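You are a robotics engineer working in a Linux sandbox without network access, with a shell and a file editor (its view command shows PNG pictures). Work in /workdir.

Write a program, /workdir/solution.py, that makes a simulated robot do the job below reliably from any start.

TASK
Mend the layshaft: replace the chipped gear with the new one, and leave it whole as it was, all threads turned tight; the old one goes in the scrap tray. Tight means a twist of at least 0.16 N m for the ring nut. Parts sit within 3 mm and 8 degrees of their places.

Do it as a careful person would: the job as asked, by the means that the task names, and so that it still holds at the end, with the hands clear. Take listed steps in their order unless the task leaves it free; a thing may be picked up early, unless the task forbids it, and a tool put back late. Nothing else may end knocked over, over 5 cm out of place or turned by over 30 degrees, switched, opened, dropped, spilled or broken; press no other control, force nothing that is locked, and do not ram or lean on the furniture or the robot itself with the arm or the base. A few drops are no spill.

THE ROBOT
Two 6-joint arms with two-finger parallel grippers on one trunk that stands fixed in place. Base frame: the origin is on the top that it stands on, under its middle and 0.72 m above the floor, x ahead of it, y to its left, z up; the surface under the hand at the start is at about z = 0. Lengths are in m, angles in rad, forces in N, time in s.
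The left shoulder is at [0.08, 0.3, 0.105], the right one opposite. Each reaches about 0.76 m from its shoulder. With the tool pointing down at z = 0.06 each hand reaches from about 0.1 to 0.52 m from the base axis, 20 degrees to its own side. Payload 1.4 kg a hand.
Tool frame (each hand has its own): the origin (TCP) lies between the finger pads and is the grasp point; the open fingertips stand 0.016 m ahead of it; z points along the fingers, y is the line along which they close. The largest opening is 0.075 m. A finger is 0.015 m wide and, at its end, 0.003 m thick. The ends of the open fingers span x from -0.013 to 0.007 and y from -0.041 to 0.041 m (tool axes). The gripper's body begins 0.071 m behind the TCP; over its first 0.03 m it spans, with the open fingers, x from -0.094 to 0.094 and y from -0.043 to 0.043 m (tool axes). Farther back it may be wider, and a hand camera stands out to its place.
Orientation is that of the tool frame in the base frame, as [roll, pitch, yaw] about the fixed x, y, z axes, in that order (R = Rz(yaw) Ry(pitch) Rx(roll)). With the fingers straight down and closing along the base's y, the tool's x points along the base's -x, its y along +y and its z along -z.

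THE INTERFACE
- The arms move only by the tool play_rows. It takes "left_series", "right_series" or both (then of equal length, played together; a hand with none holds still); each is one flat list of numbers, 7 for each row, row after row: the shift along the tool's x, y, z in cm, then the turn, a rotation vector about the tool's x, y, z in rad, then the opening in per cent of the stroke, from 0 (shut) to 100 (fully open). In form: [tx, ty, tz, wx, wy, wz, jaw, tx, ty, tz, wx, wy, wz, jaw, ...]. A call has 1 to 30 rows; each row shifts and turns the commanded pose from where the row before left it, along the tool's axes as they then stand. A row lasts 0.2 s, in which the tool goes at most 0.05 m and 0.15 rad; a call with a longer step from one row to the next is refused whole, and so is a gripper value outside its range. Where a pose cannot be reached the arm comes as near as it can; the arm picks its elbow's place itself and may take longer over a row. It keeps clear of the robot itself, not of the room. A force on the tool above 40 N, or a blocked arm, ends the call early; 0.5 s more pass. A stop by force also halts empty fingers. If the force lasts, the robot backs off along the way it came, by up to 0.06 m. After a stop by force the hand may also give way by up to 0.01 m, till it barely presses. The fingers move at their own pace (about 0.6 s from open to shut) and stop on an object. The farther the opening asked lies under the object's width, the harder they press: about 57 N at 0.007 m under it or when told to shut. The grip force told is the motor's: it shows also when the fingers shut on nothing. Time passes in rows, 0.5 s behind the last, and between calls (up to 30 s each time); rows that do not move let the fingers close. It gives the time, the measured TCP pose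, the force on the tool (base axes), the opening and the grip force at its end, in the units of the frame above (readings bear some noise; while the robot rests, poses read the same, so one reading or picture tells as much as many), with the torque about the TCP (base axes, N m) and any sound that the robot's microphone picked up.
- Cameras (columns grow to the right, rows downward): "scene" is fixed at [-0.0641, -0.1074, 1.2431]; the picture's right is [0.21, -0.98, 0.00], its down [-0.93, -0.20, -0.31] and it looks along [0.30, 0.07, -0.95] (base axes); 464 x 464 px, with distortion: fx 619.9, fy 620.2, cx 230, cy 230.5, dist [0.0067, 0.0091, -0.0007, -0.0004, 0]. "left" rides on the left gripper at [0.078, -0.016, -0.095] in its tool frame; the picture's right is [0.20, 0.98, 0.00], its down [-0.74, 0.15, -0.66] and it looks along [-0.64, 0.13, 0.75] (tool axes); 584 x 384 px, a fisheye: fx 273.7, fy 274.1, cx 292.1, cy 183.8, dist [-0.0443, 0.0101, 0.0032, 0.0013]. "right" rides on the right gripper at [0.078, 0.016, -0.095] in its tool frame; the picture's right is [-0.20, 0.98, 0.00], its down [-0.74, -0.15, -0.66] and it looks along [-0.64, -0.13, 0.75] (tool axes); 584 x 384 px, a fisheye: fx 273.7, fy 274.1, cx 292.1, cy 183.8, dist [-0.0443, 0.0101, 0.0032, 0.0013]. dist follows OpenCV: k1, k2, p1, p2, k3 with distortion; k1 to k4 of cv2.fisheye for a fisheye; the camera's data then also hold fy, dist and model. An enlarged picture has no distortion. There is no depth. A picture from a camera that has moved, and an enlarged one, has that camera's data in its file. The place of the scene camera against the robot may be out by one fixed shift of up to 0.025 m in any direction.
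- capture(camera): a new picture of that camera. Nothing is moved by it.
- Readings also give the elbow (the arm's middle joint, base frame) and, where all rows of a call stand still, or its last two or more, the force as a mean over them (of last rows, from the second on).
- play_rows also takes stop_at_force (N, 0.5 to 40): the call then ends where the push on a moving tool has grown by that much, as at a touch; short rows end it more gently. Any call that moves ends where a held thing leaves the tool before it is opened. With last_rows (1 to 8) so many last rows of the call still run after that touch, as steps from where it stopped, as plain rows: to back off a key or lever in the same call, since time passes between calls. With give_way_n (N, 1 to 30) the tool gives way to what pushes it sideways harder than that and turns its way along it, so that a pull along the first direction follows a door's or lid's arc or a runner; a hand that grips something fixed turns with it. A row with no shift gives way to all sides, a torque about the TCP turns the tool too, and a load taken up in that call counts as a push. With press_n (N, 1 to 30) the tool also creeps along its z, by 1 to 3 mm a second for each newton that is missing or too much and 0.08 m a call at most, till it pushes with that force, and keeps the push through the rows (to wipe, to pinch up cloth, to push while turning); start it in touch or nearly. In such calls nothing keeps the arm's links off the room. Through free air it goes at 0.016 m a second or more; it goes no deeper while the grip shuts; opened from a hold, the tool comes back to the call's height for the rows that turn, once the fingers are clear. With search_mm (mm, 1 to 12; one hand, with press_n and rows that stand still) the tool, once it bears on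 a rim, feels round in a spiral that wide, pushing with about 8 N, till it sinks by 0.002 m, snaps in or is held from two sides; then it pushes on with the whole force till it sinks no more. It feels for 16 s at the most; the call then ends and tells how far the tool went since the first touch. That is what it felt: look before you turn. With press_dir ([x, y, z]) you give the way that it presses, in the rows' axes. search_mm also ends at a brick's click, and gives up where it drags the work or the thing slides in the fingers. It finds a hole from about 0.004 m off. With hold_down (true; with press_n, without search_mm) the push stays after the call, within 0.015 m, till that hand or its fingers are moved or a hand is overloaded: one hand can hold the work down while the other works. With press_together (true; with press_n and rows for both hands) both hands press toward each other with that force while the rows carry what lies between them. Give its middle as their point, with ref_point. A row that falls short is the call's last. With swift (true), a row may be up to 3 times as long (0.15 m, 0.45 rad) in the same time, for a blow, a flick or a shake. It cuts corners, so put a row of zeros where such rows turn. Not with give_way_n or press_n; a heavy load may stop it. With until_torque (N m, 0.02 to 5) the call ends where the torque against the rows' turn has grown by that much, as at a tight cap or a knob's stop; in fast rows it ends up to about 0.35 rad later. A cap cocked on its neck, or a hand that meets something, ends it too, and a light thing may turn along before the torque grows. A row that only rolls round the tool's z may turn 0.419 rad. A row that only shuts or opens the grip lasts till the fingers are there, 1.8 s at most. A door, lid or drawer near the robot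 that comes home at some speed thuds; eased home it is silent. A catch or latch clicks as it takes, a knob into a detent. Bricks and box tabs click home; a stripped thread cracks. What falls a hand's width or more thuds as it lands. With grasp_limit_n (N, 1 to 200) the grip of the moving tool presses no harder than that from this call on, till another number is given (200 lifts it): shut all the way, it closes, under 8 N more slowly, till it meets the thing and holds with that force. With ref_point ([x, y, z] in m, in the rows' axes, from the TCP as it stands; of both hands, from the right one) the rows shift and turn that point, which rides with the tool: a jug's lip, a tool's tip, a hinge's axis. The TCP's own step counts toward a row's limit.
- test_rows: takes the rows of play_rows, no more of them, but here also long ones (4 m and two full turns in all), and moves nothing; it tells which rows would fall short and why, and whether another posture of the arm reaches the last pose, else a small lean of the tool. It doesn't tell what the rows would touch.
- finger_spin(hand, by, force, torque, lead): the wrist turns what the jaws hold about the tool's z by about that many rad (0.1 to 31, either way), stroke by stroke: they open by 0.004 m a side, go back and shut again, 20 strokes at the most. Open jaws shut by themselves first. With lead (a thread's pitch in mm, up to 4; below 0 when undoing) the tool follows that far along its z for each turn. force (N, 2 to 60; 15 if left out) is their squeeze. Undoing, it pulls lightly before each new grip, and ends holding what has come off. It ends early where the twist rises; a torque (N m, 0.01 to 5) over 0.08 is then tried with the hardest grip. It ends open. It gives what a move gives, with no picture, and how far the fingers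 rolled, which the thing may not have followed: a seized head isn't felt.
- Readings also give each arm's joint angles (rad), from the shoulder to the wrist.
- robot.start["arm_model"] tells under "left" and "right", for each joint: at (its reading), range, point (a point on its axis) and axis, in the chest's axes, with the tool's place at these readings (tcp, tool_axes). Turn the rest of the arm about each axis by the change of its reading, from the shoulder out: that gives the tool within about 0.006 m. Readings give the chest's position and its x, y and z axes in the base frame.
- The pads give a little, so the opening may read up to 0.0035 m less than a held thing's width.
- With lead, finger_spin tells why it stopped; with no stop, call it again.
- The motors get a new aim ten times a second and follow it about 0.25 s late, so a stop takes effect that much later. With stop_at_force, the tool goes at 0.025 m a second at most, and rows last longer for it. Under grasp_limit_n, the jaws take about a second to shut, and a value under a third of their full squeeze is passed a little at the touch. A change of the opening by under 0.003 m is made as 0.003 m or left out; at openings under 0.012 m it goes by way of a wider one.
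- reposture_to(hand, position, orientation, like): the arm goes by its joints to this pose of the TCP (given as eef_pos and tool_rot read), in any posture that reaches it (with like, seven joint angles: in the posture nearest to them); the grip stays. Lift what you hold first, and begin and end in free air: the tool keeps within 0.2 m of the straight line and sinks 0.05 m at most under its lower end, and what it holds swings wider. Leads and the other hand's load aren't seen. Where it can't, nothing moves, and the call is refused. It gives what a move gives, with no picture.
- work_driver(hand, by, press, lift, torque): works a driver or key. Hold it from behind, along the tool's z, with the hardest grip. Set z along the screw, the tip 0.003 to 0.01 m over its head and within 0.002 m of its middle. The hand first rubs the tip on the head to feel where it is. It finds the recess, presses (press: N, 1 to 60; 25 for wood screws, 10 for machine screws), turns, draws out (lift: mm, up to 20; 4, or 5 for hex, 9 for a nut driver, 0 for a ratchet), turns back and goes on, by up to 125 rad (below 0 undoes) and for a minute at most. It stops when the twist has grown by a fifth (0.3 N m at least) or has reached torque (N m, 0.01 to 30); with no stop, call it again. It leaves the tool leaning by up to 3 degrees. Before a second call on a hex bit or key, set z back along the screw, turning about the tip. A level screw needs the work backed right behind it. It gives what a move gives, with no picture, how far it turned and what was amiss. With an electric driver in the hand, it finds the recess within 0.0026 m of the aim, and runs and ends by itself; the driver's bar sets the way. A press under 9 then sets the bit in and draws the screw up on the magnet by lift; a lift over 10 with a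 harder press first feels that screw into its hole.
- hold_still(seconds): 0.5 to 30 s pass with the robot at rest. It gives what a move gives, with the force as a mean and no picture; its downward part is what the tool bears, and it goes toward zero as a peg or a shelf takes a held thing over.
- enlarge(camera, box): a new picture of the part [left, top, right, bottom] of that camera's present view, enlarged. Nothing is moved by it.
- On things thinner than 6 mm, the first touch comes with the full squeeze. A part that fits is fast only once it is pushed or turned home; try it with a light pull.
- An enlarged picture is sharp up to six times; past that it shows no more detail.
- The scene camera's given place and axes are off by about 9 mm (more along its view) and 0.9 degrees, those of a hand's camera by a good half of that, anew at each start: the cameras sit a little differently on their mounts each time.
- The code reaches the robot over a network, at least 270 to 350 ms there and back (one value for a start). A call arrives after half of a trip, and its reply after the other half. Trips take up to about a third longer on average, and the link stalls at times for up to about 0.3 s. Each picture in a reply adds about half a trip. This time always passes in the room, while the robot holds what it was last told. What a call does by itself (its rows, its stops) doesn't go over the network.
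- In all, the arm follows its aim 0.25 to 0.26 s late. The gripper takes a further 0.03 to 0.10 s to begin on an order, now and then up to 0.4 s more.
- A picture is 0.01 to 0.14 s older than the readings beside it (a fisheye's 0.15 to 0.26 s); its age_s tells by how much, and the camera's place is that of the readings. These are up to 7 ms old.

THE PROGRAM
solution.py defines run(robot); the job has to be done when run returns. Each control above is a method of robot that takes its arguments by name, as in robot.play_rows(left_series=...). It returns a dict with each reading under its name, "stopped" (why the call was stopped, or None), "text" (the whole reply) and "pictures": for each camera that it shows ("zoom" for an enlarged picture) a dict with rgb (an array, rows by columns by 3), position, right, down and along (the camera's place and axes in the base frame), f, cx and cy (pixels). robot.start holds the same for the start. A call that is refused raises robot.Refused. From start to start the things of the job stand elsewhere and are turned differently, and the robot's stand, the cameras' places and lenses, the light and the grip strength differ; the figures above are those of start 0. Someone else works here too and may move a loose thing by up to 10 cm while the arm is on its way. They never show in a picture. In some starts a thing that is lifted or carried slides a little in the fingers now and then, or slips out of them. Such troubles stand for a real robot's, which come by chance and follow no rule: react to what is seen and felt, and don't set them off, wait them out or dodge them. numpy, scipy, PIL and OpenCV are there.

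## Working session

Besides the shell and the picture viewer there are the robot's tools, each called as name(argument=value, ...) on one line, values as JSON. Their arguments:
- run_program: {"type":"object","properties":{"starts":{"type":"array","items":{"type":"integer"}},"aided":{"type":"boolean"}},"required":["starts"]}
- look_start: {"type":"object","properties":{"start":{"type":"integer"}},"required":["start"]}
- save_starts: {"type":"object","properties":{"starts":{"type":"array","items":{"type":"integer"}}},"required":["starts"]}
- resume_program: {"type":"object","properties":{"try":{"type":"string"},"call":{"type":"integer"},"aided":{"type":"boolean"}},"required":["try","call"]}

Start 0 reads:
time: 0.0
left_eef_pos: [0.3985, 0.2969, 0.1288]
left_tool_rot: [-3.135, 0.004, -3.14]
left_force: [-0.4, -0.4, 0.5]
left_wrist_torque: [-0.01, 0.01, 0.01]
left_width: 0.075
left_grasp_force: 0.0
left_joint angles: [0.005, 0.433, 0.0, 1.281, 1.424, 1.564, 0.007]
left_elbow: [0.191, 0.299, 0.3448]
right_eef_pos: [0.3987, -0.2973, 0.1312]
right_tool_rot: [3.136, 0.005, 3.136]
right_force: [-1.8, 0.6, 0.3]
right_wrist_torque: [-0.03, 0.0, -0.02]
right_width: 0.075
right_grasp_force: 0.1
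right_joint angles: [0.003, 0.433, 0.0, 1.271, 1.431, 1.566, 0.01]
right_elbow: [0.1911, -0.299, 0.345]
chest position: [0.0, -0.0, 0.105]
chest axes: [[1.0, 0.0, 0.0], [0.0, 1.0, 0.0], [0.0, 0.0, 1.0]]
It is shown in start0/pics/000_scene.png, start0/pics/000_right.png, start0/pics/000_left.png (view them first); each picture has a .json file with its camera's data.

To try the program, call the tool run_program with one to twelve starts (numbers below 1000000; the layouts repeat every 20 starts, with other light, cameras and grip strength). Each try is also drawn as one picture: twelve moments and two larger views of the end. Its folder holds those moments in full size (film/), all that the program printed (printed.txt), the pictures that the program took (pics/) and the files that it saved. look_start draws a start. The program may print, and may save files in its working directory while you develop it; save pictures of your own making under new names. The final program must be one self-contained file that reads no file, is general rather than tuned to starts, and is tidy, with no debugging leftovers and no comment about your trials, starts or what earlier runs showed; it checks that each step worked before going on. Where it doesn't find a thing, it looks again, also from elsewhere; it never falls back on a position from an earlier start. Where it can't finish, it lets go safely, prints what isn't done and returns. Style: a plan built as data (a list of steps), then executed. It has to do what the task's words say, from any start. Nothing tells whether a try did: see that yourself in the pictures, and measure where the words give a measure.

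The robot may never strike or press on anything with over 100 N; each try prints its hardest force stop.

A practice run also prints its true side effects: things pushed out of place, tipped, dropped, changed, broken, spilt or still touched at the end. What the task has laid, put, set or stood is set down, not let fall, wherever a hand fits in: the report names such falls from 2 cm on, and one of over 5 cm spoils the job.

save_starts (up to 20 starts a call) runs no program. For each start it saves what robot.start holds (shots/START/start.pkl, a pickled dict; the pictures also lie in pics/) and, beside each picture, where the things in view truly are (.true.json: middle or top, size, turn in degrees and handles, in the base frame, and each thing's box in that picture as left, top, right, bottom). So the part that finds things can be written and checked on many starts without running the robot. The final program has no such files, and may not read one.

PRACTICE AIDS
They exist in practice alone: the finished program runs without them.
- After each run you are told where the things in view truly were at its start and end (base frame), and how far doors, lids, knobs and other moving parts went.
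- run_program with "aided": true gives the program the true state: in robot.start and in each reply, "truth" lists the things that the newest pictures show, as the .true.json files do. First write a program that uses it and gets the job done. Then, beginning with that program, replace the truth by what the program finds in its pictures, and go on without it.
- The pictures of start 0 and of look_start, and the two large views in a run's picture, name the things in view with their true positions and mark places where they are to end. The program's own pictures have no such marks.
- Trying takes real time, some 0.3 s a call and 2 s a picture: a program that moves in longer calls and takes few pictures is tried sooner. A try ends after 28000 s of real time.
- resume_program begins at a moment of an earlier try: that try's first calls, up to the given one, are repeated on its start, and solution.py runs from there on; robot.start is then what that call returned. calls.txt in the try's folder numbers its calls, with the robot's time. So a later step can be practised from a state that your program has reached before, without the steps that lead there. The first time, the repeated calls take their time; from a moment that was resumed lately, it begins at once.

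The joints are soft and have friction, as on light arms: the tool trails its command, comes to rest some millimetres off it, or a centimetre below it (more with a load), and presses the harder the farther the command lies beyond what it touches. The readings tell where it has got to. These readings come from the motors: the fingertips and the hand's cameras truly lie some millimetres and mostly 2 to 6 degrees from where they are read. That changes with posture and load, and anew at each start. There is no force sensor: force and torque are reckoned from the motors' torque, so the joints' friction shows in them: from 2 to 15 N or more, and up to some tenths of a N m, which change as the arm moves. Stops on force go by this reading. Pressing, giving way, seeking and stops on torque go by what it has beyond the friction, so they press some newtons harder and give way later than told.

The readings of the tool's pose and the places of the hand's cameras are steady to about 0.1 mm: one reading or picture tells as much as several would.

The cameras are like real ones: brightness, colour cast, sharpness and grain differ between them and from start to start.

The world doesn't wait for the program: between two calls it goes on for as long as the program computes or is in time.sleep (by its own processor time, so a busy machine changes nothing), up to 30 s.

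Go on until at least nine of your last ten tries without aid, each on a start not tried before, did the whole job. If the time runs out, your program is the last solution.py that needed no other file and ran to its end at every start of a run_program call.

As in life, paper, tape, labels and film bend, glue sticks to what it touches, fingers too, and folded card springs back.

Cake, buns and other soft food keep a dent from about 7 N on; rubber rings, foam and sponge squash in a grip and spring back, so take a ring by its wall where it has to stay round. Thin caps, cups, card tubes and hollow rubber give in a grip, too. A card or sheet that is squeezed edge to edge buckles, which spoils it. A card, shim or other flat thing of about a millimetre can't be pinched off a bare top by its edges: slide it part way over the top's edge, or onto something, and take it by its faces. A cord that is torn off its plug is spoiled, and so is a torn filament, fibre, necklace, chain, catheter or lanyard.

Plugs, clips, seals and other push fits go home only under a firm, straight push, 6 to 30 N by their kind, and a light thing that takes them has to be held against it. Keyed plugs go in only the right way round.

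```bash
cd /workdir; ls -laR . | head -50; cat start0/pics/*.json; nproc; free -g; python3 -V
```

```text
.:
total 16
drwxr-xr-x  4 agent agent 4096 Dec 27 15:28 .
drwxr-xr-x 22 root  root  4096 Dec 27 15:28 ..
drwxr-xr-x  2 agent agent 4096 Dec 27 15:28 pics
drwxr-xr-x  3 agent agent 4096 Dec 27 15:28 start0

./pics:
total 8
drwxr-xr-x 2 agent agent 4096 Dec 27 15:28 .
drwxr-xr-x 4 agent agent 4096 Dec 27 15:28 ..

./start0:
total 12
drwxr-xr-x 3 agent agent 4096 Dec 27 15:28 .
drwxr-xr-x 4 agent agent 4096 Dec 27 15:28 ..
drwxr-xr-x 2 agent agent 4096 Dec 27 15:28 pics

./start0/pics:
total 956
drwxr-xr-x 2 agent agent   4096 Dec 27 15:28 .
drwxr-xr-x 3 agent agent   4096 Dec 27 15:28 ..
-rw-r--r-- 1 agent agent    275 Jan  1  1970 000_left.json
-rw-r--r-- 1 agent agent 300826 Jan  1  1970 000_left.png
-rw-r--r-- 1 agent agent    275 Jan  1  1970 000_right.json
-rw-r--r-- 1 agent agent 295269 Jan  1  1970 000_right.png
-rw-r--r-- 1 agent agent    278 Jan  1  1970 000_scene.json
-rw-r--r-- 1 agent agent 353173 Jan  1  1970 000_scene.png
{"position": [0.3204, 0.2817, 0.2236], "right": [-0.2056, 0.9786, -0.0078], "down": [0.7356, 0.1597, 0.6583], "along": [0.6454, 0.1296, -0.7527], "f": 273.7, "cx": 292.1, "cy": 183.8, "fy": 274.1, "dist": [-0.0443, 0.0101, 0.0032, 0.0013], "model": "fisheye", "age_s": 0.211}{"position": [0.3203, -0.2815, 0.2262], "right": [0.208, 0.9781, 0.0061], "down": [0.7336, -0.1602, 0.6606], "along": [0.6471, -0.1329, -0.7508], "f": 273.7, "cx": 292.1, "cy": 183.8, "fy": 274.1, "dist": [-0.0443, 0.0101, 0.0032, 0.0013], "model": "fisheye", "age_s": 0.173}{"position": [-0.0641, -0.1074, 1.2431], "right": [0.2128, -0.9771, 0.0], "down": [-0.9292, -0.2024, -0.3092], "along": [0.3021, 0.0658, -0.951], "f": 619.9, "cx": 230.0, "cy": 230.5, "fy": 620.2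, "dist": [0.0067, 0.0091, -0.0007, -0.0004, 0], "model": "radial", "age_s": 0.056}2
               total        used        free      shared  buff/cache   available
Mem:               3           0           3           0           0           3
Swap:              0           0           0
Python 3.13.15
```

View /workdir/start0/pics/000_scene.png

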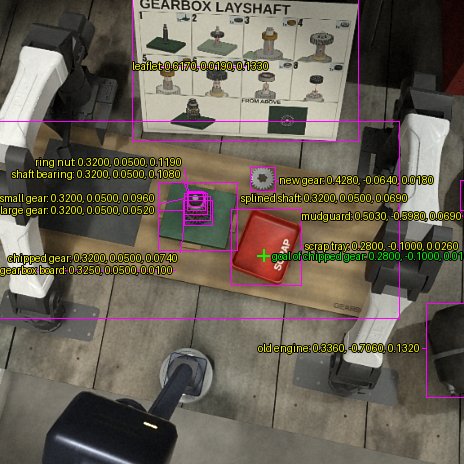

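View /workdir/start0/pics/000_right.png

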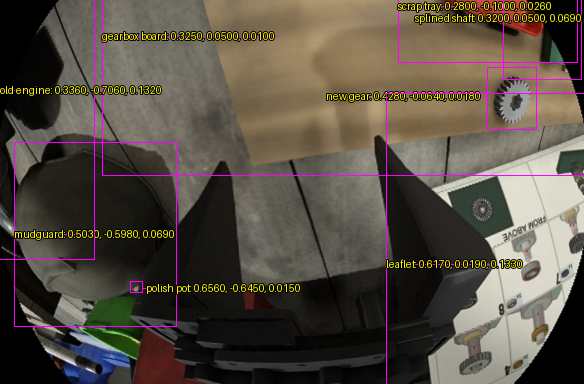

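View /workdir/start0/pics/000_left.png

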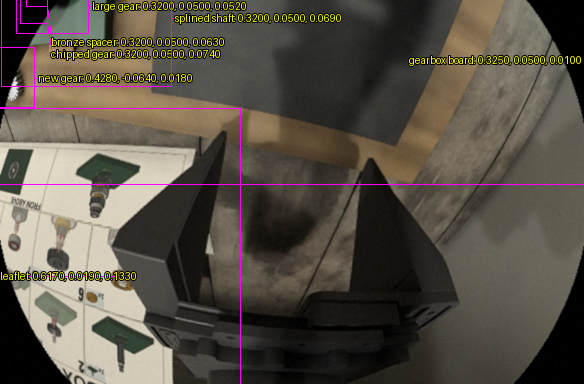

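save_starts(starts=[0,1,2,3,4,5,6,7,8,9,10,11,12,13,14,15,16,17,18,19])

```text
shots/0: start.pkl, pics/000_scene.true.json, pics/000_right.true.json, pics/000_left.true.json
shots/1: start.pkl, pics/000_scene.true.json, pics/000_right.true.json, pics/000_left.true.json
shots/2: start.pkl, pics/000_scene.true.json, pics/000_right.true.json, pics/000_left.true.json
shots/3: start.pkl, pics/000_scene.true.json, pics/000_right.true.json, pics/000_left.true.json
shots/4: start.pkl, pics/000_scene.true.json, pics/000_right.true.json, pics/000_left.true.json
shots/5: start.pkl, pics/000_scene.true.json, pics/000_right.true.json, pics/000_left.true.json
shots/6: start.pkl, pics/000_scene.true.json, pics/000_right.true.json, pics/000_left.true.json
shots/7: start.pkl, pics/000_scene.true.json, pics/000_right.true.json, pics/000_left.true.json
shots/8: start.pkl, pics/000_scene.true.json, pics/000_right.true.json, pics/000_left.true.json
shots/9: start.pkl, pics/000_scene.true.json, pics/000_right.true.json, pics/000_left.true.json
shots/10: start.pkl, pics/000_scene.true.json, pics/000_right.true.json, pics/000_left.true.json
shots/11: start.pkl, pics/000_scene.true.json, pics/000_right.true.json, pics/000_left.true.json
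shots/12: start.pkl, pics/000_scene.true.json, pics/000_right.true.json, pics/000_left.true.json
shots/13: start.pkl, pics/000_scene.true.json, pics/000_right.true.json, pics/000_left.true.json
shots/14: start.pkl, pics/000_scene.true.json, pics/000_right.true.json, pics/000_left.true.json
shots/15: start.pkl, pics/000_scene.true.json, pics/000_right.true.json, pics/000_left.true.json
shots/16: start.pkl, pics/000_scene.true.json, pics/000_right.true.json, pics/000_left.true.json
shots/17: start.pkl, pics/000_scene.true.json, pics/000_right.true.json, pics/000_left.true.json
shots/18: start.pkl, pics/000_scene.true.json, pics/000_right.true.json, pics/000_left.true.json
shots/19: start.pkl, pics/000_scene.true.json, pics/000_right.true.json, pics/000_left.true.json
```

```bash
cd /workdir; ls shots/0 shots/0/pics; cat shots/0/pics/000_scene.true.json; echo; python3 -c "
import pickle
d=pickle.load(open('shots/0/start.pkl','rb'))
for k,v in d.items():
    if k=='pictures':
        for c,p in v.items(): print(c,{a:(b if a!='rgb' else b.shape) for a,b in p.items()})
    else: print(k,':',v)
"
```

```text
shots/0:
pics
start.pkl

shots/0/pics:
000_left.json
000_left.png
000_left.true.json
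000_right.json
000_right.png
000_right.true.json
000_scene.json
000_scene.png
000_scene.true.json
{"time_s": 0.0, "things": [{"name": "large gear", "centre": [0.32, 0.05, 0.052], "size": [0.057, 0.057, 0.012], "yaw": -90.0, "tilt": 0, "foot_top_z": [0.046, 0.058], "box": [183, 200, 212, 225]}, {"name": "new gear", "centre": [0.428, -0.064, 0.018], "size": [0.051, 0.051, 0.012], "yaw": 107.0, "tilt": 0, "foot_top_z": [0.012, 0.024], "box": [250, 167, 275, 191]}, {"name": "small gear", "centre": [0.32, 0.05, 0.096], "size": [0.043, 0.043, 0.012], "yaw": -90.0, "tilt": 0, "foot_top_z": [0.09, 0.102], "box": [184, 193, 207, 214]}, {"name": "bronze spacer", "centre": [0.32, 0.05, 0.063], "size": [0.03, 0.03, 0.01], "yaw": -90.0, "tilt": 0, "foot_top_z": [0.058, 0.068]}, {"name": "shaft bearing", "centre": [0.32, 0.05, 0.108], "size": [0.035, 0.035, 0.011], "yaw": -90.0, "tilt": 0, "foot_top_z": [0.102, 0.113], "box": [187, 192, 205, 210]}, {"name": "ring nut", "centre": [0.32, 0.05, 0.119], "size": [0.028, 0.028, 0.011], "yaw": -90.0, "tilt": 0, "foot_top_z": [0.114, 0.125], "box": [188, 191, 203, 206]}, {"name": "chipped gear", "centre": [0.32, 0.05, 0.074], "size": [0.051, 0.051, 0.012], "yaw": -90.0, "tilt": 0, "foot_top_z": [0.068, 0.08], "box": [184, 196, 210, 220]}, {"name": "scrap tray", "top": [0.28, -0.1, 0.016], "size": [0.116, 0.096], "yaw": -9.0}, {"name": "scrap tray", "centre": [0.28, -0.1, 0.026], "size": [0.13, 0.11, 0.028], "yaw": -9.0, "tilt": 0, "foot_top_z": [0.012, 0.04], "box": [231, 209, 301, 285]}, {"name": "gearbox board", "centre": [0.325, 0.05, 0.01], "size": [0.8, 0.29, 0.019], "yaw": -90.0, "tilt": 0, "foot_top_z": [0.0, 0.019], "box": [-5, 121, 399, 318]}, {"name": "splined shaft", "centre": [0.32, 0.05, 0.069], "size": [0.14, 0.12, 0.114], "yaw":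 -90.0, "tilt": 0, "foot_top_z": [0.012, 0.126], "box": [158, 182, 237, 250]}, {"name": "mudguard", "centre": [0.503, -0.598, 0.069], "size": [0.232, 0.242, 0.137], "yaw": -90.0, "tilt": 0, "foot_top_z": [0.0, 0.138], "box": [460, 180, 465, 210]}, {"name": "leaflet", "centre": [0.617, 0.019, 0.133], "size": [0.42, 0.193, 0.265], "yaw": -81.0, "tilt": 0, "foot_top_z": [0.0, 0.265], "box": [132, -5, 358, 141]}, {"name": "old engine", "centre": [0.336, -0.706, 0.132], "size": [0.566, 0.553, 0.263], "yaw": -90.0, "tilt": 0, "foot_top_z": [0.0, 0.264], "box": [426, 303, 465, 397]}, {"name": "polish pot", "centre": [0.656, -0.645, 0.015], "size": [0.042, 0.063, 0.03], "yaw": -90.0, "tilt": 0, "foot_top_z": [0.0, 0.03]}]}
stopped : None
text : time: 0.0
left_eef_pos: [0.3985, 0.2969, 0.1288]
left_tool_rot: [-3.135, 0.004, -3.14]
left_force: [-0.4, -0.4, 0.5]
left_wrist_torque: [-0.01, 0.01, 0.01]
left_width: 0.075
left_grasp_force: 0.0
left_joint angles: [0.005, 0.433, 0.0, 1.281, 1.424, 1.564, 0.007]
left_elbow: [0.191, 0.299, 0.3448]
right_eef_pos: [0.3987, -0.2973, 0.1312]
right_tool_rot: [3.136, 0.005, 3.136]
right_force: [-1.8, 0.6, 0.3]
right_wrist_torque: [-0.03, 0.0, -0.02]
right_width: 0.075
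right_grasp_force: 0.1
right_joint angles: [0.003, 0.433, 0.0, 1.271, 1.431, 1.566, 0.01]
right_elbow: [0.1911, -0.299, 0.345]
chest position: [0.0, -0.0, 0.105]
chest axes: [[1.0, 0.0, 0.0], [0.0, 1.0, 0.0], [0.0, 0.0, 1.0]]
time : 0.0
left_eef_pos : [0.3985, 0.2969, 0.1288]
left_tool_rot : [-3.135, 0.004, -3.14]
left_force : [-0.4, -0.4, 0.5]
left_wrist_torque : [-0.01, 0.01, 0.01]
left_width : 0.075
left_grasp_force : 0.0
left_joint angles : [0.005, 0.433, 0.0, 1.281, 1.424, 1.564, 0.007]
left_elbow : [0.191, 0.299, 0.3448]
right_eef_pos : [0.3987, -0.2973, 0.1312]
right_tool_rot : [3.136, 0.005, 3.136]
right_force : [-1.8, 0.6, 0.3]
right_wrist_torque : [-0.03, 0.0, -0.02]
right_width : 0.075
right_grasp_force : 0.1
right_joint angles : [0.003, 0.433, 0.0, 1.271, 1.431, 1.566, 0.01]
right_elbow : [0.1911, -0.299, 0.345]
chest position : [0.0, -0.0, 0.105]
chest axes : [[1.0, 0.0, 0.0], [0.0, 1.0, 0.0], [0.0, 0.0, 1.0]]
scene {'position': array([-0.0641, -0.1074,  1.2431]), 'right': array([ 0.2128, -0.9771,  0.    ]), 'down': array([-0.9292, -0.2024, -0.3092]), 'along': array([ 0.3021,  0.0658, -0.951 ]), 'f': 619.9, 'cx': 230.0, 'cy': 230.5, 'fy': 620.2, 'dist': array([ 0.0067,  0.0091, -0.0007, -0.0004,  0.    ]), 'model': 'radial', 'age_s': 0.056, 'rgb': (464, 464, 3)}
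right {'position': array([ 0.3203, -0.2815,  0.2262]), 'right': array([0.208 , 0.9781, 0.0061]), 'down': array([ 0.7336, -0.1602,  0.6606]), 'along': array([ 0.6471, -0.1329, -0.7508]), 'f': 273.7, 'cx': 292.1, 'cy': 183.8, 'fy': 274.1, 'dist': array([-0.0443,  0.0101,  0.0032,  0.0013]), 'model': 'fisheye', 'age_s': 0.173, 'rgb': (384, 584, 3)}
left {'position': array([0.3204, 0.2817, 0.2236]), 'right': array([-0.2056,  0.9786, -0.0078]), 'down': array([0.7356, 0.1597, 0.6583]), 'along': array([ 0.6454,  0.1296, -0.7527]), 'f': 273.7, 'cx': 292.1, 'cy': 183.8, 'fy': 274.1, 'dist': array([-0.0443,  0.0101,  0.0032,  0.0013]), 'model': 'fisheye', 'age_s': 0.211, 'rgb': (384, 584, 3)}
arm_model : {'left': {'at': [0.00471, 0.43337, 0.0, 1.2802, 1.42489, 1.56434, 0.00716], 'range': [[-2.58309, 3.01942], [-1.53589, 2.05949], [0.0, 0.0], [0.03491, 3.05433], [-1.53589, 1.53589], [0.03491, 3.10669], [-2.05949, 2.05949]], 'point': [[0.06, 0.3, -0.0409], [0.08, 0.2999, 0.0], [0.08, 0.2999, 0.0], [0.1909, 0.2994, 0.2396], [0.4419, 0.2982, 0.2642], [0.4816, 0.298, 0.1903], [0.4422, 0.298, 0.1549]], 'axis': [[0.0, 0.0, -1.0], [0.0047, 1.0, 0.0], [0.0, 0.0, 0.0], [0.0047, 1.0, 0.0], [0.0047, 1.0, 0.0], [1.0, -0.0047, 0.0032], [-0.0032, 0.0065, 1.0]], 'slides': [False, False, False, False, False, False, False], 'tcp': [0.3987, 0.297, 0.0237], 'tool_axes': [[-1.0, -0.0024, -0.0032], [-0.0024, 1.0, -0.0065], [0.0032, -0.0065, -1.0]]}, 'right': {'at': [0.00401, 0.43267, 0.0, 1.27147, 1.43169, 1.56539, 0.00995], 'range': [[-2.58309, 3.01942], [-1.53589, 2.05949], [0.0, 0.0], [0.03491, 3.05433], [-1.53589, 1.53589], [0.03491, 3.10669], [-2.05949, 2.05949]], 'point': [[0.06, -0.3, -0.0409], [0.08, -0.2999, 0.0], [0.08, -0.2999, 0.0], [0.1907, -0.2994, 0.2397], [0.4415, -0.2984, 0.2666], [0.4814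, -0.2983, 0.1928], [0.4421, -0.2983, 0.1573]], 'axis': [[0.0, 0.0, 1.0], [-0.0041, 1.0, 0.0], [0.0, 0.0, 0.0], [-0.0041, 1.0, 0.0], [-0.0041, 1.0, 0.0], [-1.0, -0.0041, -0.0059], [0.0058, 0.0055, -1.0]], 'slides': [False, False, False, False, False, False, False], 'tcp': [0.3989, -0.2973, 0.0261], 'tool_axes': [[-1.0, 0.0059, -0.0058], [0.0059, 1.0, 0.0055], [0.0058, 0.0055, -1.0]]}}
```

```bash
cd /workdir; python3 -c "
from PIL import Image
W=Image.new('RGB',(464*4,464*3))
for i in range(12):
    W.paste(Image.open(f'shots/{i}/pics/000_scene.png'),((i%4)*464,(i//4)*464))
W.save('m0.png')
W=Image.new('RGB',(464*4,464*2))
for i in range(8):
    W.paste(Image.open(f'shots/{i+12}/pics/000_scene.png'),((i%4)*464,(i//4)*464))
W.save('m1.png')
"; pip list 2>/dev/null
```

```text
(no output)
```

View /workdir/m0.png

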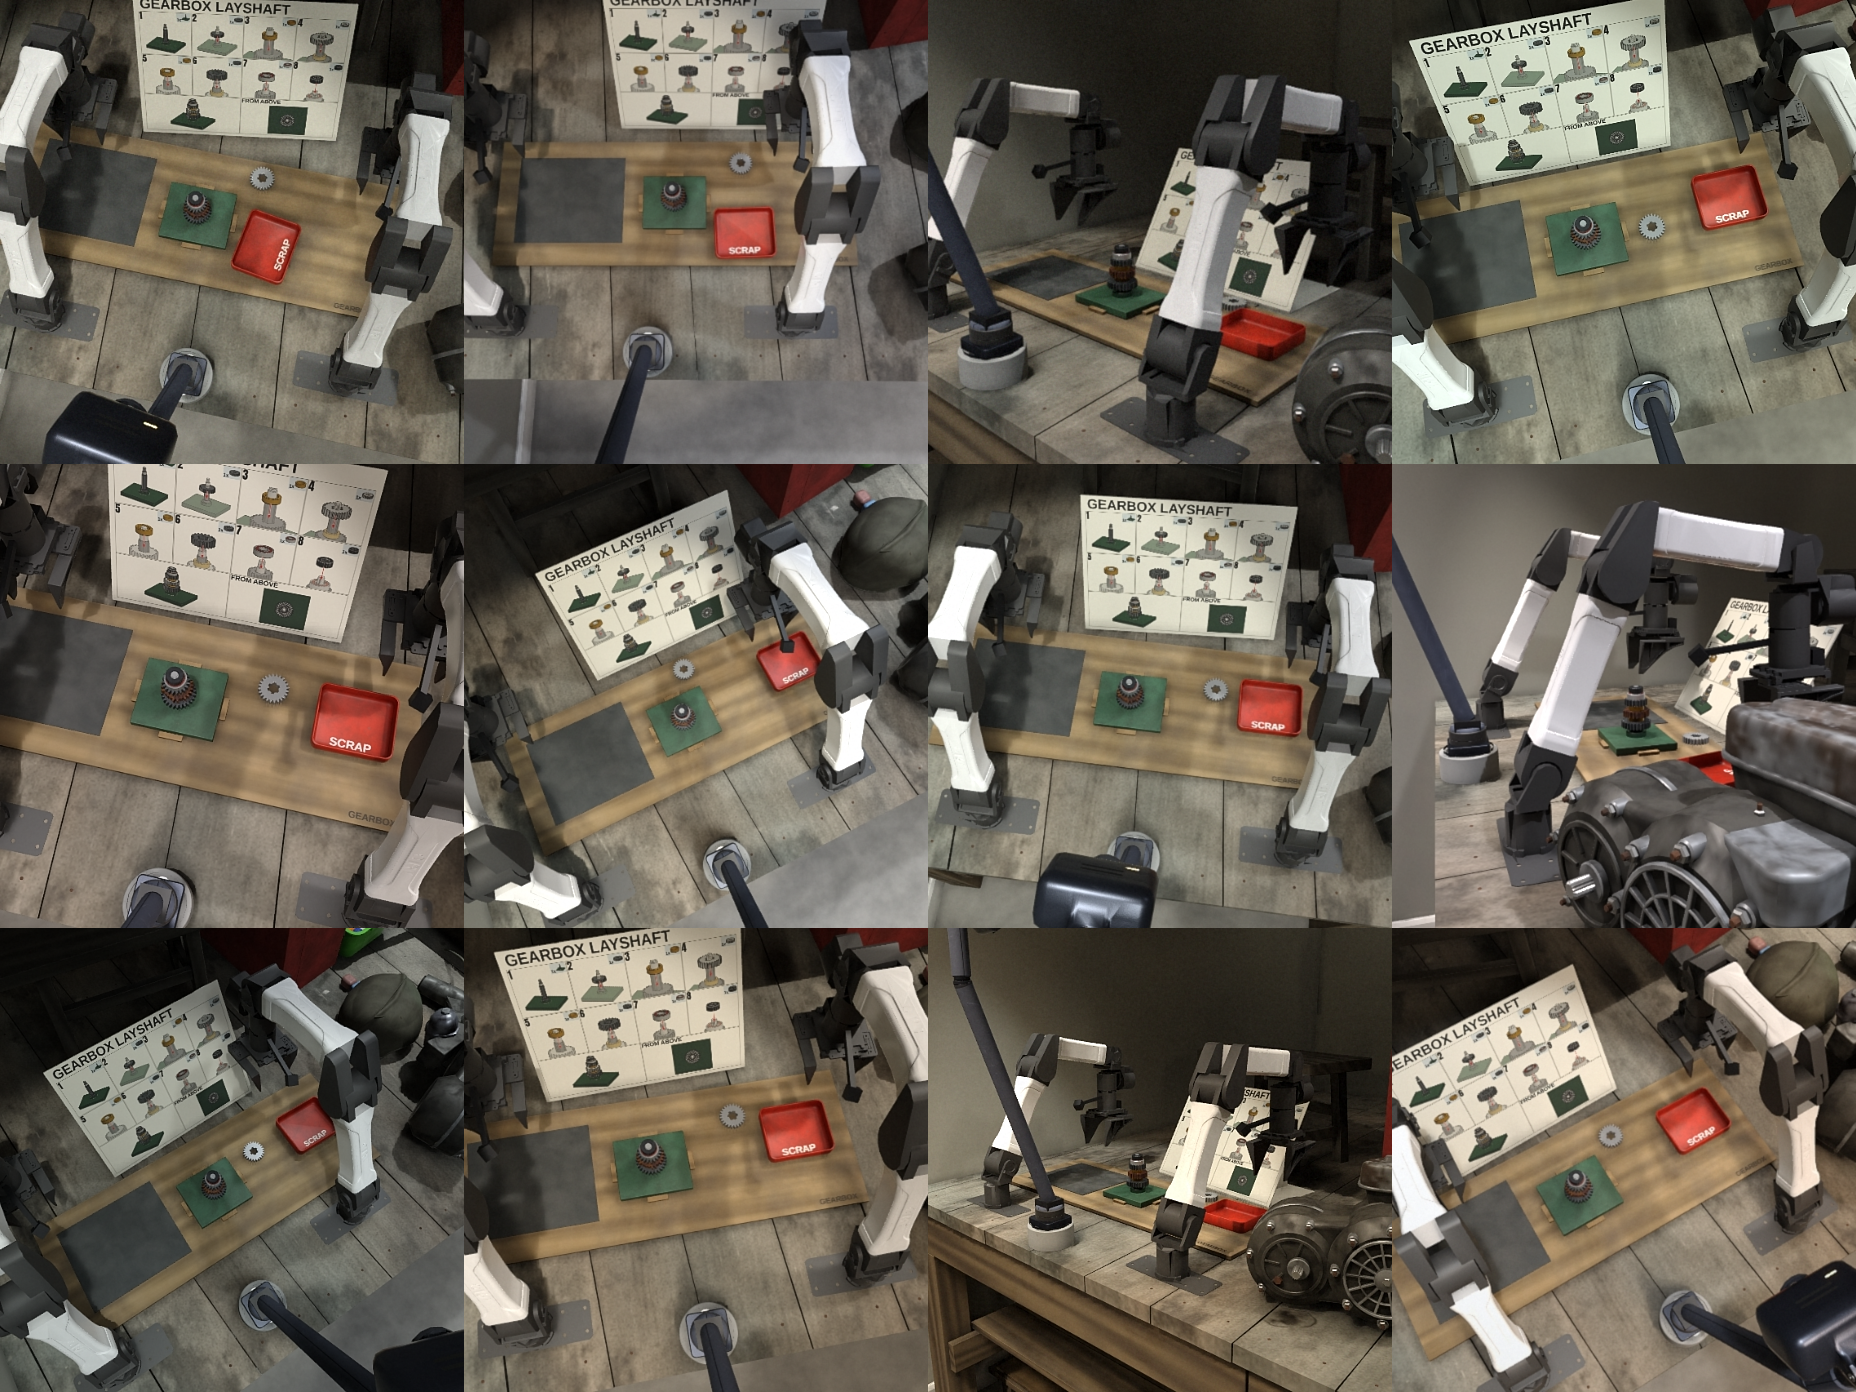

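View /workdir/m1.png

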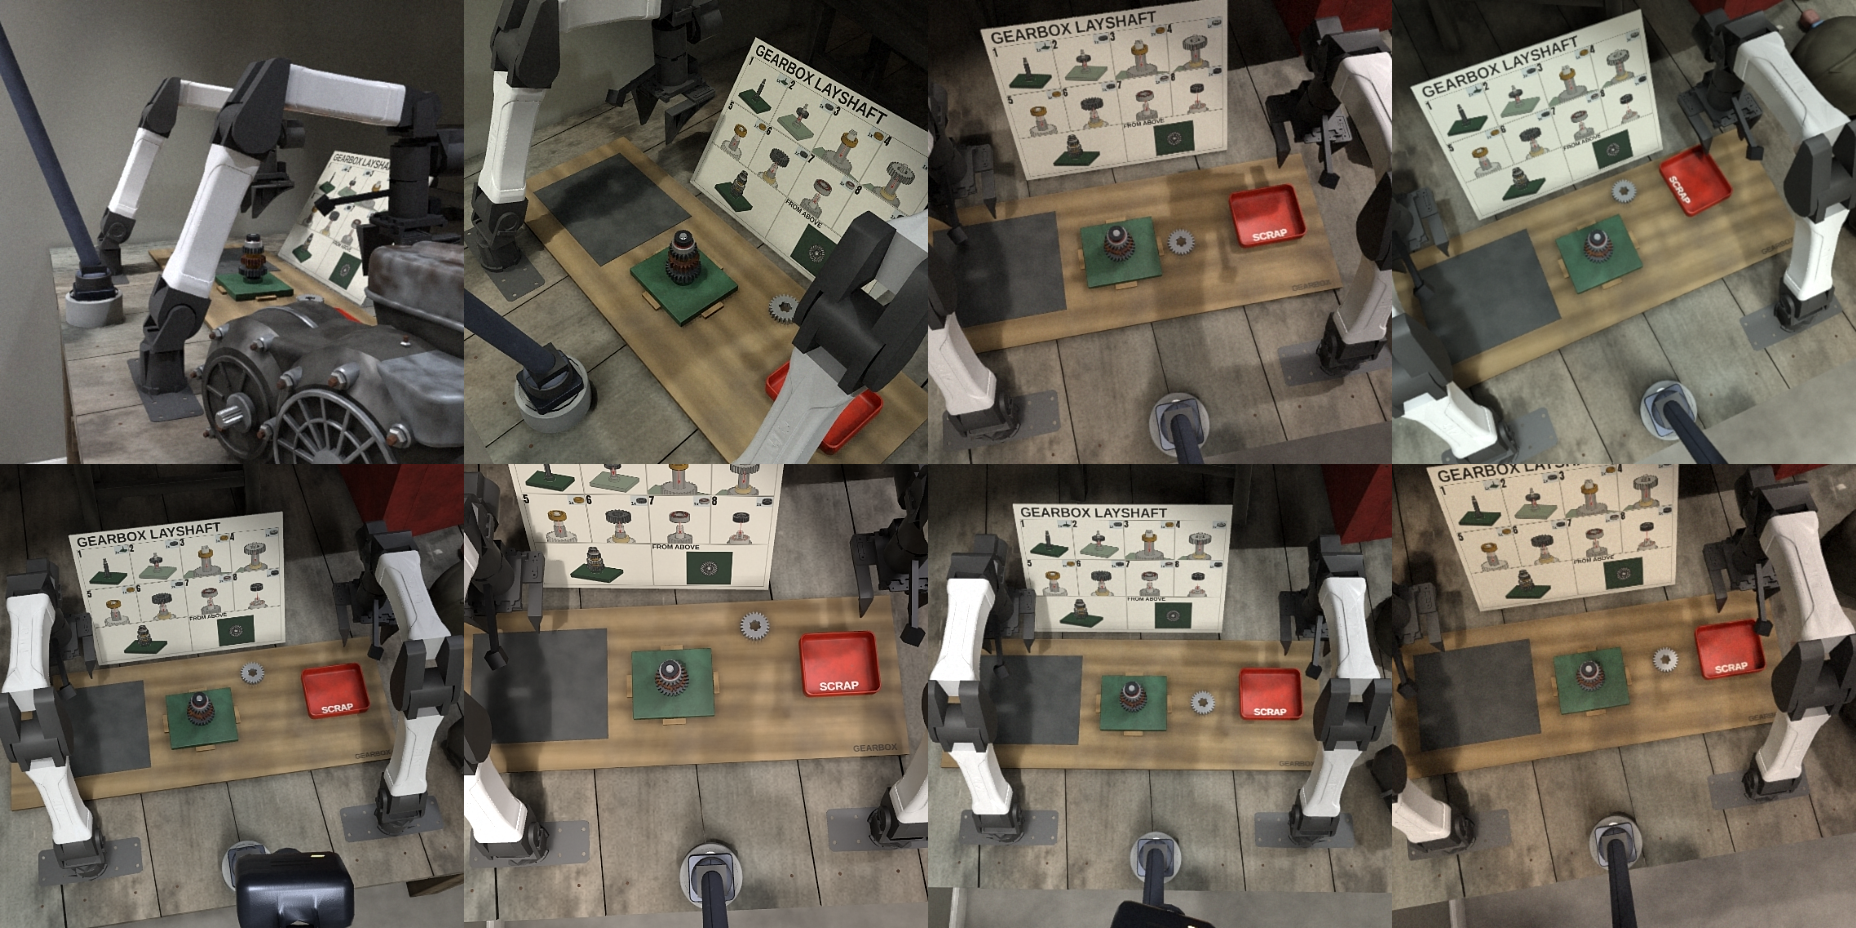

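```bash
cd /workdir; python3 -c "
import json,pickle
for i in range(20):
    T={}
    for c in ['scene','left','right']:
        for t in json.load(open(f'shots/{i}/pics/000_{c}.true.json'))['things']:
            if 'centre' in t: T[t['name']]=t
    d=pickle.load(open(f'shots/{i}/start.pkl','rb'))
    print(i, ' | '.join(f\"{n[:6]} {T[n]['centre']} {T[n]['yaw']}\" if n in T else n+' -' for n in ['splined shaft','new gear','scrap tray','gearbox board','leaflet']), d['left_eef_pos'], d['right_eef_pos'])
    print('    ',[ (n,T[n]['centre'][2],T[n]['yaw'],T[n]['size']) for n in T if n in ('large gear','small gear','bronze spacer','shaft bearing','ring nut','chipped gear') or 'spacer' in n][:8] if i<4 else [n for n in T])
"; python3 -c "import scipy,cv2,numpy,PIL;print(scipy.__version__,cv2.__version__,numpy.__version__,PIL.__version__)"; python3 -c "import matplotlib"; python3 -c "import mujoco"; python3 -c "import numba"; which gcc
```

```text
0 spline [0.32, 0.05, 0.069] -90.0 | new ge [0.428, -0.064, 0.018] 107.0 | scrap  [0.28, -0.1, 0.026] -9.0 | gearbo [0.325, 0.05, 0.01] -90.0 | leafle [0.617, 0.019, 0.133] -81.0 [0.3985, 0.2969, 0.1288] [0.3987, -0.2973, 0.1312]
     [('large gear', 0.052, -90.0, [0.057, 0.057, 0.012]), ('small gear', 0.096, -90.0, [0.043, 0.043, 0.012]), ('bronze spacer', 0.063, -90.0, [0.03, 0.03, 0.01]), ('shaft bearing', 0.108, -90.0, [0.035, 0.035, 0.011]), ('ring nut', 0.119, -90.0, [0.028, 0.028, 0.011]), ('chipped gear', 0.074, -90.0, [0.051, 0.051, 0.012])]
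1 spline [0.32, -0.05, 0.069] -90.0 | new ge [0.413, -0.199, 0.018] 161.0 | scrap  [0.249, -0.203, 0.026] -88.0 | gearbo [0.325, -0.05, 0.01] -90.0 | leafle [0.601, -0.133, 0.133] -91.0 [0.3976, 0.2975, 0.1242] [0.3994, -0.2976, 0.1309]
     [('large gear', 0.052, -90.0, [0.057, 0.057, 0.012]), ('small gear', 0.096, -90.0, [0.043, 0.043, 0.012]), ('bronze spacer', 0.063, -90.0, [0.03, 0.03, 0.01]), ('shaft bearing', 0.108, -90.0, [0.035, 0.035, 0.011]), ('ring nut', 0.119, -90.0, [0.028, 0.028, 0.011]), ('chipped gear', 0.074, -90.0, [0.051, 0.051, 0.012])]
2 spline [0.32, 0.05, 0.069] -90.0 | new ge [0.444, -0.122, 0.018] 86.0 | scrap  [0.34, -0.24, 0.026] -90.0 | gearbo [0.325, 0.05, 0.01] -90.0 | leafle [0.61, 0.0, 0.133] -92.0 [0.3987, 0.2971, 0.1318] [0.3979, -0.2976, 0.1313]
     [('large gear', 0.052, -90.0, [0.057, 0.057, 0.012]), ('small gear', 0.096, -90.0, [0.043, 0.043, 0.012]), ('bronze spacer', 0.085, -90.0, [0.03, 0.03, 0.01]), ('shaft bearing', 0.108, -90.0, [0.035, 0.035, 0.011]), ('ring nut', 0.119, -90.0, [0.028, 0.028, 0.011]), ('chipped gear', 0.074, -90.0, [0.051, 0.051, 0.012])]
3 spline [0.32, 0.05, 0.069] -90.0 | new ge [0.316, -0.079, 0.018] -116.0 | scrap  [0.34, -0.24, 0.026] -90.0 | gearbo [0.325, 0.05, 0.01] -90.0 | leafle [0.58, 0.05, 0.133] -90.0 [0.3993, 0.2978, 0.1294] [0.3972, -0.2977, 0.1298]
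     [('large gear', 0.052, -90.0, [0.057, 0.057, 0.012]), ('small gear', 0.096, -90.0, [0.043, 0.043, 0.012]), ('bronze spacer', 0.063, -90.0, [0.03, 0.03, 0.01]), ('shaft bearing', 0.108, -90.0, [0.035, 0.035, 0.011]), ('ring nut', 0.119, -90.0, [0.028, 0.028, 0.011]), ('chipped gear', 0.074, -90.0, [0.051, 0.051, 0.012])]
4 spline [0.32, 0.05, 0.069] -90.0 | new ge [0.372, -0.099, 0.018] -61.0 | scrap  [0.34, -0.24, 0.026] -90.0 | gearbo [0.325, 0.05, 0.01] -90.0 | leafle [0.584, 0.012, 0.133] -90.0 [0.399, 0.2969, 0.1316] [0.3985, -0.2976, 0.1309]
     ['large gear', 'new gear', 'small gear', 'bronze spacer', 'shaft bearing', 'ring nut', 'chipped gear', 'scrap tray', 'gearbox board', 'splined shaft', 'mudguard', 'leaflet', 'old engine']
5 spline [0.32, -0.05, 0.069] -90.0 | new ge [0.435, -0.104, 0.018] 156.0 | scrap  [0.34, -0.34, 0.026] -90.0 | gearbo [0.325, -0.05, 0.01] -90.0 | leafle [0.606, -0.112, 0.133] -89.0 [0.3967, 0.2973, 0.1326] [0.3992, -0.2972, 0.1309]
     ['large gear', 'new gear', 'small gear', 'bronze spacer', 'shaft bearing', 'ring nut', 'chipped gear', 'scrap tray', 'leaflet', 'splined shaft', 'gearbox board', 'mudguard']
6 spline [0.32, 0.05, 0.069] -90.0 | new ge [0.37, -0.125, 0.018] 139.0 | scrap  [0.34, -0.24, 0.026] -90.0 | gearbo [0.325, 0.05, 0.01] -90.0 | leafle [0.597, -0.028, 0.133] -87.0 [0.397, 0.2972, 0.133] [0.3992, -0.2978, 0.1308]
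     ['large gear', 'new gear', 'small gear', 'shaft bearing', 'ring nut', 'chipped gear', 'scrap tray', 'gearbox board', 'splined shaft', 'mudguard', 'leaflet', 'old engine']
7 spline [0.32, 0.05, 0.069] -90.0 | new ge [0.435, 0.023, 0.018] -17.0 | scrap  [0.388, -0.193, 0.026] 103.0 | gearbo [0.325, 0.05, 0.01] -90.0 | leafle [0.613, 0.117, 0.133] -86.0 [0.3991, 0.2975, 0.1204] [0.3972, -0.2976, 0.1312]
     ['large gear', 'new gear', 'small gear', 'bronze spacer', 'shaft bearing', 'ring nut', 'chipped gear', 'scrap tray', 'gearbox board', 'splined shaft', 'leaflet', 'mudguard', 'old engine']
8 spline [0.27, -0.05, 0.069] -90.0 | new ge [0.306, -0.187, 0.018] 165.0 | scrap  [0.29, -0.34, 0.026] -90.0 | gearbo [0.275, -0.05, 0.01] -90.0 | leafle [0.545, -0.073, 0.133] -87.0 [0.3971, 0.2976, 0.1321] [0.3995, -0.2968, 0.1307]
     ['large gear', 'new gear', 'small gear', 'shaft bearing', 'ring nut', 'chipped gear', 'scrap tray', 'leaflet', 'splined shaft', 'gearbox board', 'mudguard']
9 spline [0.32, 0.05, 0.069] -90.0 | new ge [0.396, -0.124, 0.018] -29.0 | scrap  [0.34, -0.24, 0.026] -90.0 | gearbo [0.325, 0.05, 0.01] -90.0 | leafle [0.601, 0.037, 0.133] -88.0 [0.3978, 0.2975, 0.1324] [0.3972, -0.2974, 0.1313]
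     ['large gear', 'new gear', 'small gear', 'bronze spacer', 'shaft bearing', 'ring nut', 'chipped gear', 'scrap tray', 'gearbox board', 'splined shaft', 'mudguard', 'leaflet', 'old engine', 'polish pot']
10 spline [0.32, 0.05, 0.069] -90.0 | new ge [0.425, -0.099, 0.018] 23.0 | scrap  [0.34, -0.24, 0.026] -90.0 | gearbo [0.325, 0.05, 0.01] -90.0 | leafle [0.613, -0.04, 0.133] -96.0 [0.3998, 0.2973, 0.1105] [0.3991, -0.2979, 0.1311]
     ['large gear', 'new gear', 'small gear', 'bronze spacer', 'shaft bearing', 'ring nut', 'chipped gear', 'scrap tray', 'gearbox board', 'splined shaft', 'mudguard', 'leaflet', 'old engine', 'polish pot']
11 spline [0.32, 0.05, 0.069] -90.0 | new ge [0.402, -0.072, 0.018] -86.0 | scrap  [0.34, -0.24, 0.026] -90.0 | gearbo [0.325, 0.05, 0.01] -90.0 | leafle [0.59, 0.068, 0.133] -88.0 [0.4, 0.2975, 0.112] [0.3991, -0.2975, 0.1309]
     ['large gear', 'new gear', 'small gear', 'shaft bearing', 'ring nut', 'chipped gear', 'scrap tray', 'gearbox board', 'splined shaft', 'leaflet', 'mudguard', 'old engine', 'polish pot']
12 spline [0.32, 0.05, 0.069] -90.0 | new ge [0.391, -0.071, 0.018] 58.0 | scrap  [0.34, -0.24, 0.026] -90.0 | gearbo [0.325, 0.05, 0.01] -90.0 | leafle [0.586, 0.122, 0.133] -90.0 [0.3976, 0.2972, 0.1329] [0.3975, -0.2973, 0.1317]
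     ['large gear', 'new gear', 'small gear', 'bronze spacer', 'shaft bearing', 'ring nut', 'chipped gear', 'scrap tray', 'leaflet', 'gearbox board', 'splined shaft', 'mudguard', 'old engine']
13 spline [0.27, 0.05, 0.069] -90.0 | new ge [0.361, -0.097, 0.018] -174.0 | scrap  [0.29, -0.24, 0.026] -90.0 | gearbo [0.275, 0.05, 0.01] -90.0 | leafle [0.541, 0.041, 0.133] -89.0 [0.3978, 0.2971, 0.132] [0.3986, -0.2973, 0.1309]
     ['large gear', 'new gear', 'small gear', 'bronze spacer', 'shaft bearing', 'ring nut', 'chipped gear', 'scrap tray', 'leaflet', 'gearbox board', 'splined shaft', 'mudguard', 'polish pot', 'old engine']
14 spline [0.32, 0.05, 0.069] -90.0 | new ge [0.319, -0.067, 0.018] 175.0 | scrap  [0.34, -0.24, 0.026] -90.0 | gearbo [0.325, 0.05, 0.01] -90.0 | leafle [0.607, 0.006, 0.133] -91.0 [0.4001, 0.2976, 0.1137] [0.3974, -0.2993, 0.132]
     ['large gear', 'new gear', 'small gear', 'shaft bearing', 'ring nut', 'chipped gear', 'scrap tray', 'gearbox board', 'splined shaft', 'mudguard', 'leaflet', 'old engine']
15 spline [0.32, 0.0, 0.069] -90.0 | new ge [0.424, -0.1, 0.018] 12.0 | scrap  [0.386, -0.246, 0.026] -175.0 | gearbo [0.325, 0.0, 0.01] -90.0 | leafle [0.585, -0.012, 0.133] -90.0 [0.397, 0.2975, 0.1328] [0.3988, -0.2975, 0.1311]
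     ['large gear', 'new gear', 'small gear', 'shaft bearing', 'ring nut', 'chipped gear', 'scrap tray', 'gearbox board', 'splined shaft', 'leaflet', 'mudguard']
16 spline [0.32, 0.05, 0.069] -90.0 | new ge [0.41, -0.073, 0.018] 57.0 | scrap  [0.34, -0.24, 0.026] -90.0 | gearbo [0.325, 0.05, 0.01] -90.0 | leafle [0.58, 0.05, 0.133] -90.0 [0.3983, 0.2973, 0.1345] [0.3984, -0.2979, 0.1311]
     ['large gear', 'new gear', 'small gear', 'shaft bearing', 'ring nut', 'chipped gear', 'scrap tray', 'gearbox board', 'splined shaft', 'leaflet', 'mudguard', 'old engine', 'polish pot']
17 spline [0.32, 0.05, 0.069] -90.0 | new ge [0.419, -0.1, 0.018] -116.0 | scrap  [0.34, -0.24, 0.026] -90.0 | gearbo [0.325, 0.05, 0.01] -90.0 | leafle [0.601, 0.073, 0.133] -93.0 [0.3988, 0.2978, 0.1234] [0.3994, -0.2973, 0.1309]
     ['large gear', 'new gear', 'small gear', 'bronze spacer', 'shaft bearing', 'ring nut', 'chipped gear', 'scrap tray', 'gearbox board', 'splined shaft', 'leaflet', 'mudguard', 'old engine']
18 spline [0.32, 0.05, 0.069] -90.0 | new ge [0.322, -0.097, 0.018] 17.0 | scrap  [0.34, -0.24, 0.026] -90.0 | gearbo [0.325, 0.05, 0.01] -90.0 | leafle [0.587, 0.068, 0.133] -90.0 [0.3982, 0.2971, 0.135] [0.3985, -0.2973, 0.1312]
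     ['large gear', 'new gear', 'small gear', 'bronze spacer', 'shaft bearing', 'ring nut', 'chipped gear', 'scrap tray', 'gearbox board', 'splined shaft', 'leaflet', 'mudguard', 'old engine']
19 spline [0.32, 0.0, 0.069] -90.0 | new ge [0.34, -0.157, 0.018] -105.0 | scrap  [0.34, -0.29, 0.026] -90.0 | gearbo [0.325, 0.0, 0.01] -90.0 | leafle [0.603, 0.001, 0.133] -90.0 [0.3974, 0.2973, 0.1329] [0.3991, -0.2973, 0.131]
     ['large gear', 'new gear', 'small gear', 'shaft bearing', 'ring nut', 'chipped gear', 'scrap tray', 'gearbox board', 'splined shaft', 'leaflet', 'mudguard']
1.16.1 4.12.0 2.3.5 12.3.0Traceback (most recent call last):
  File "<string>", line 1, in <module>
    import matplotlib
ModuleNotFoundError: No module named 'matplotlib'
Traceback (most recent call last):
  File "<string>", line 1, in <module>
    import numba
ModuleNotFoundError: No module named 'numba'
which: no gcc in (/usr/local/sbin:/usr/local/bin:/usr/sbin:/usr/bin:/sbin:/bin)
```

look_start(start=13)

```text
time: 0.0
left_eef_pos: [0.3978, 0.2971, 0.132]
left_tool_rot: [-3.136, 0.002, -3.136]
left_force: [-1.0, -0.3, -1.2]
left_wrist_torque: [-0.01, 0.01, 0.0]
left_width: 0.0751
left_grasp_force: 0.0
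left_joint angles: [0.005, 0.433, 0.0, 1.267, 1.44, 1.566, 0.009]
left_elbow: [0.1909, 0.299, 0.345]
right_eef_pos: [0.3986, -0.2973, 0.1309]
right_tool_rot: [3.136, 0.004, 3.138]
right_force: [-0.7, 0.3, -0.1]
right_wrist_torque: [0.01, 0.0, 0.0]
right_width: 0.0751
right_grasp_force: 0.1
right_joint angles: [0.005, 0.433, 0.0, 1.271, 1.435, 1.566, 0.009]
right_elbow: [0.1911, -0.2989, 0.3451]
chest position: [-0.0001, 0.0001, 0.1049]
chest axes: [[1.0, 0.0, 0.0], [0.0, 1.0, 0.0], [0.0, 0.0, 1.0]]
pictures: runs/002_start13/pics/000_scene.png, runs/002_start13/pics/000_right.png, runs/002_start13/pics/000_left.png
```

View /workdir/runs/002_start13/pics/000_scene.png

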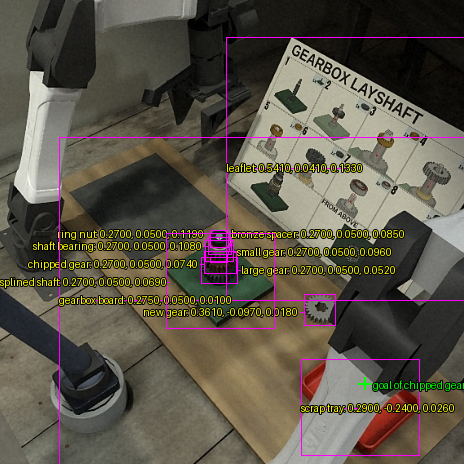

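```bash
cd /workdir; cat > solution.py <<'EOF'
import numpy as np
def run(robot):
    print(robot.start.keys())
    print(robot.start.get('truth'))
    p = robot.start['pictures']['scene']
    def proj(X):
        d=np.array(X)-p['position']
        return p['cx']+p['f']*d@p['right']/(d@p['along']), p['cy']+p['f']*d@p['down']/(d@p['along'])
    T={t['name']:t for t in robot.start['truth'] if 'centre' in t}
    for name,h in (('splined shaft',45),('new gear',25),('leaflet',120)):
        u,v=proj(T[name]['centre'])
        r=robot.enlarge(camera='scene',box=[max(0,int(u-h)),max(0,int(v-h)),min(464,int(u+h)),min(464,int(v+h))])
        print({k:(v if k!='rgb' else v.shape) for k,v in r['pictures']['zoom'].items()})
    if True:
        l=T['leaflet']['box']
        w=(l[2]-l[0]);h=l[3]-l[1]
        for i in range(3):
            for j in range(2):
                b=[l[0]+w*i/3,l[1]+h*j/2,l[0]+w*(i+1)/3,l[1]+h*(j+1)/2]
                b=[int(np.clip(x,0,464)) for x in b]
                r=robot.enlarge(camera='scene',box=b)
    print(r['text'])
    print([m for m in dir(robot)])
EOF
```

```text
(no output)
```

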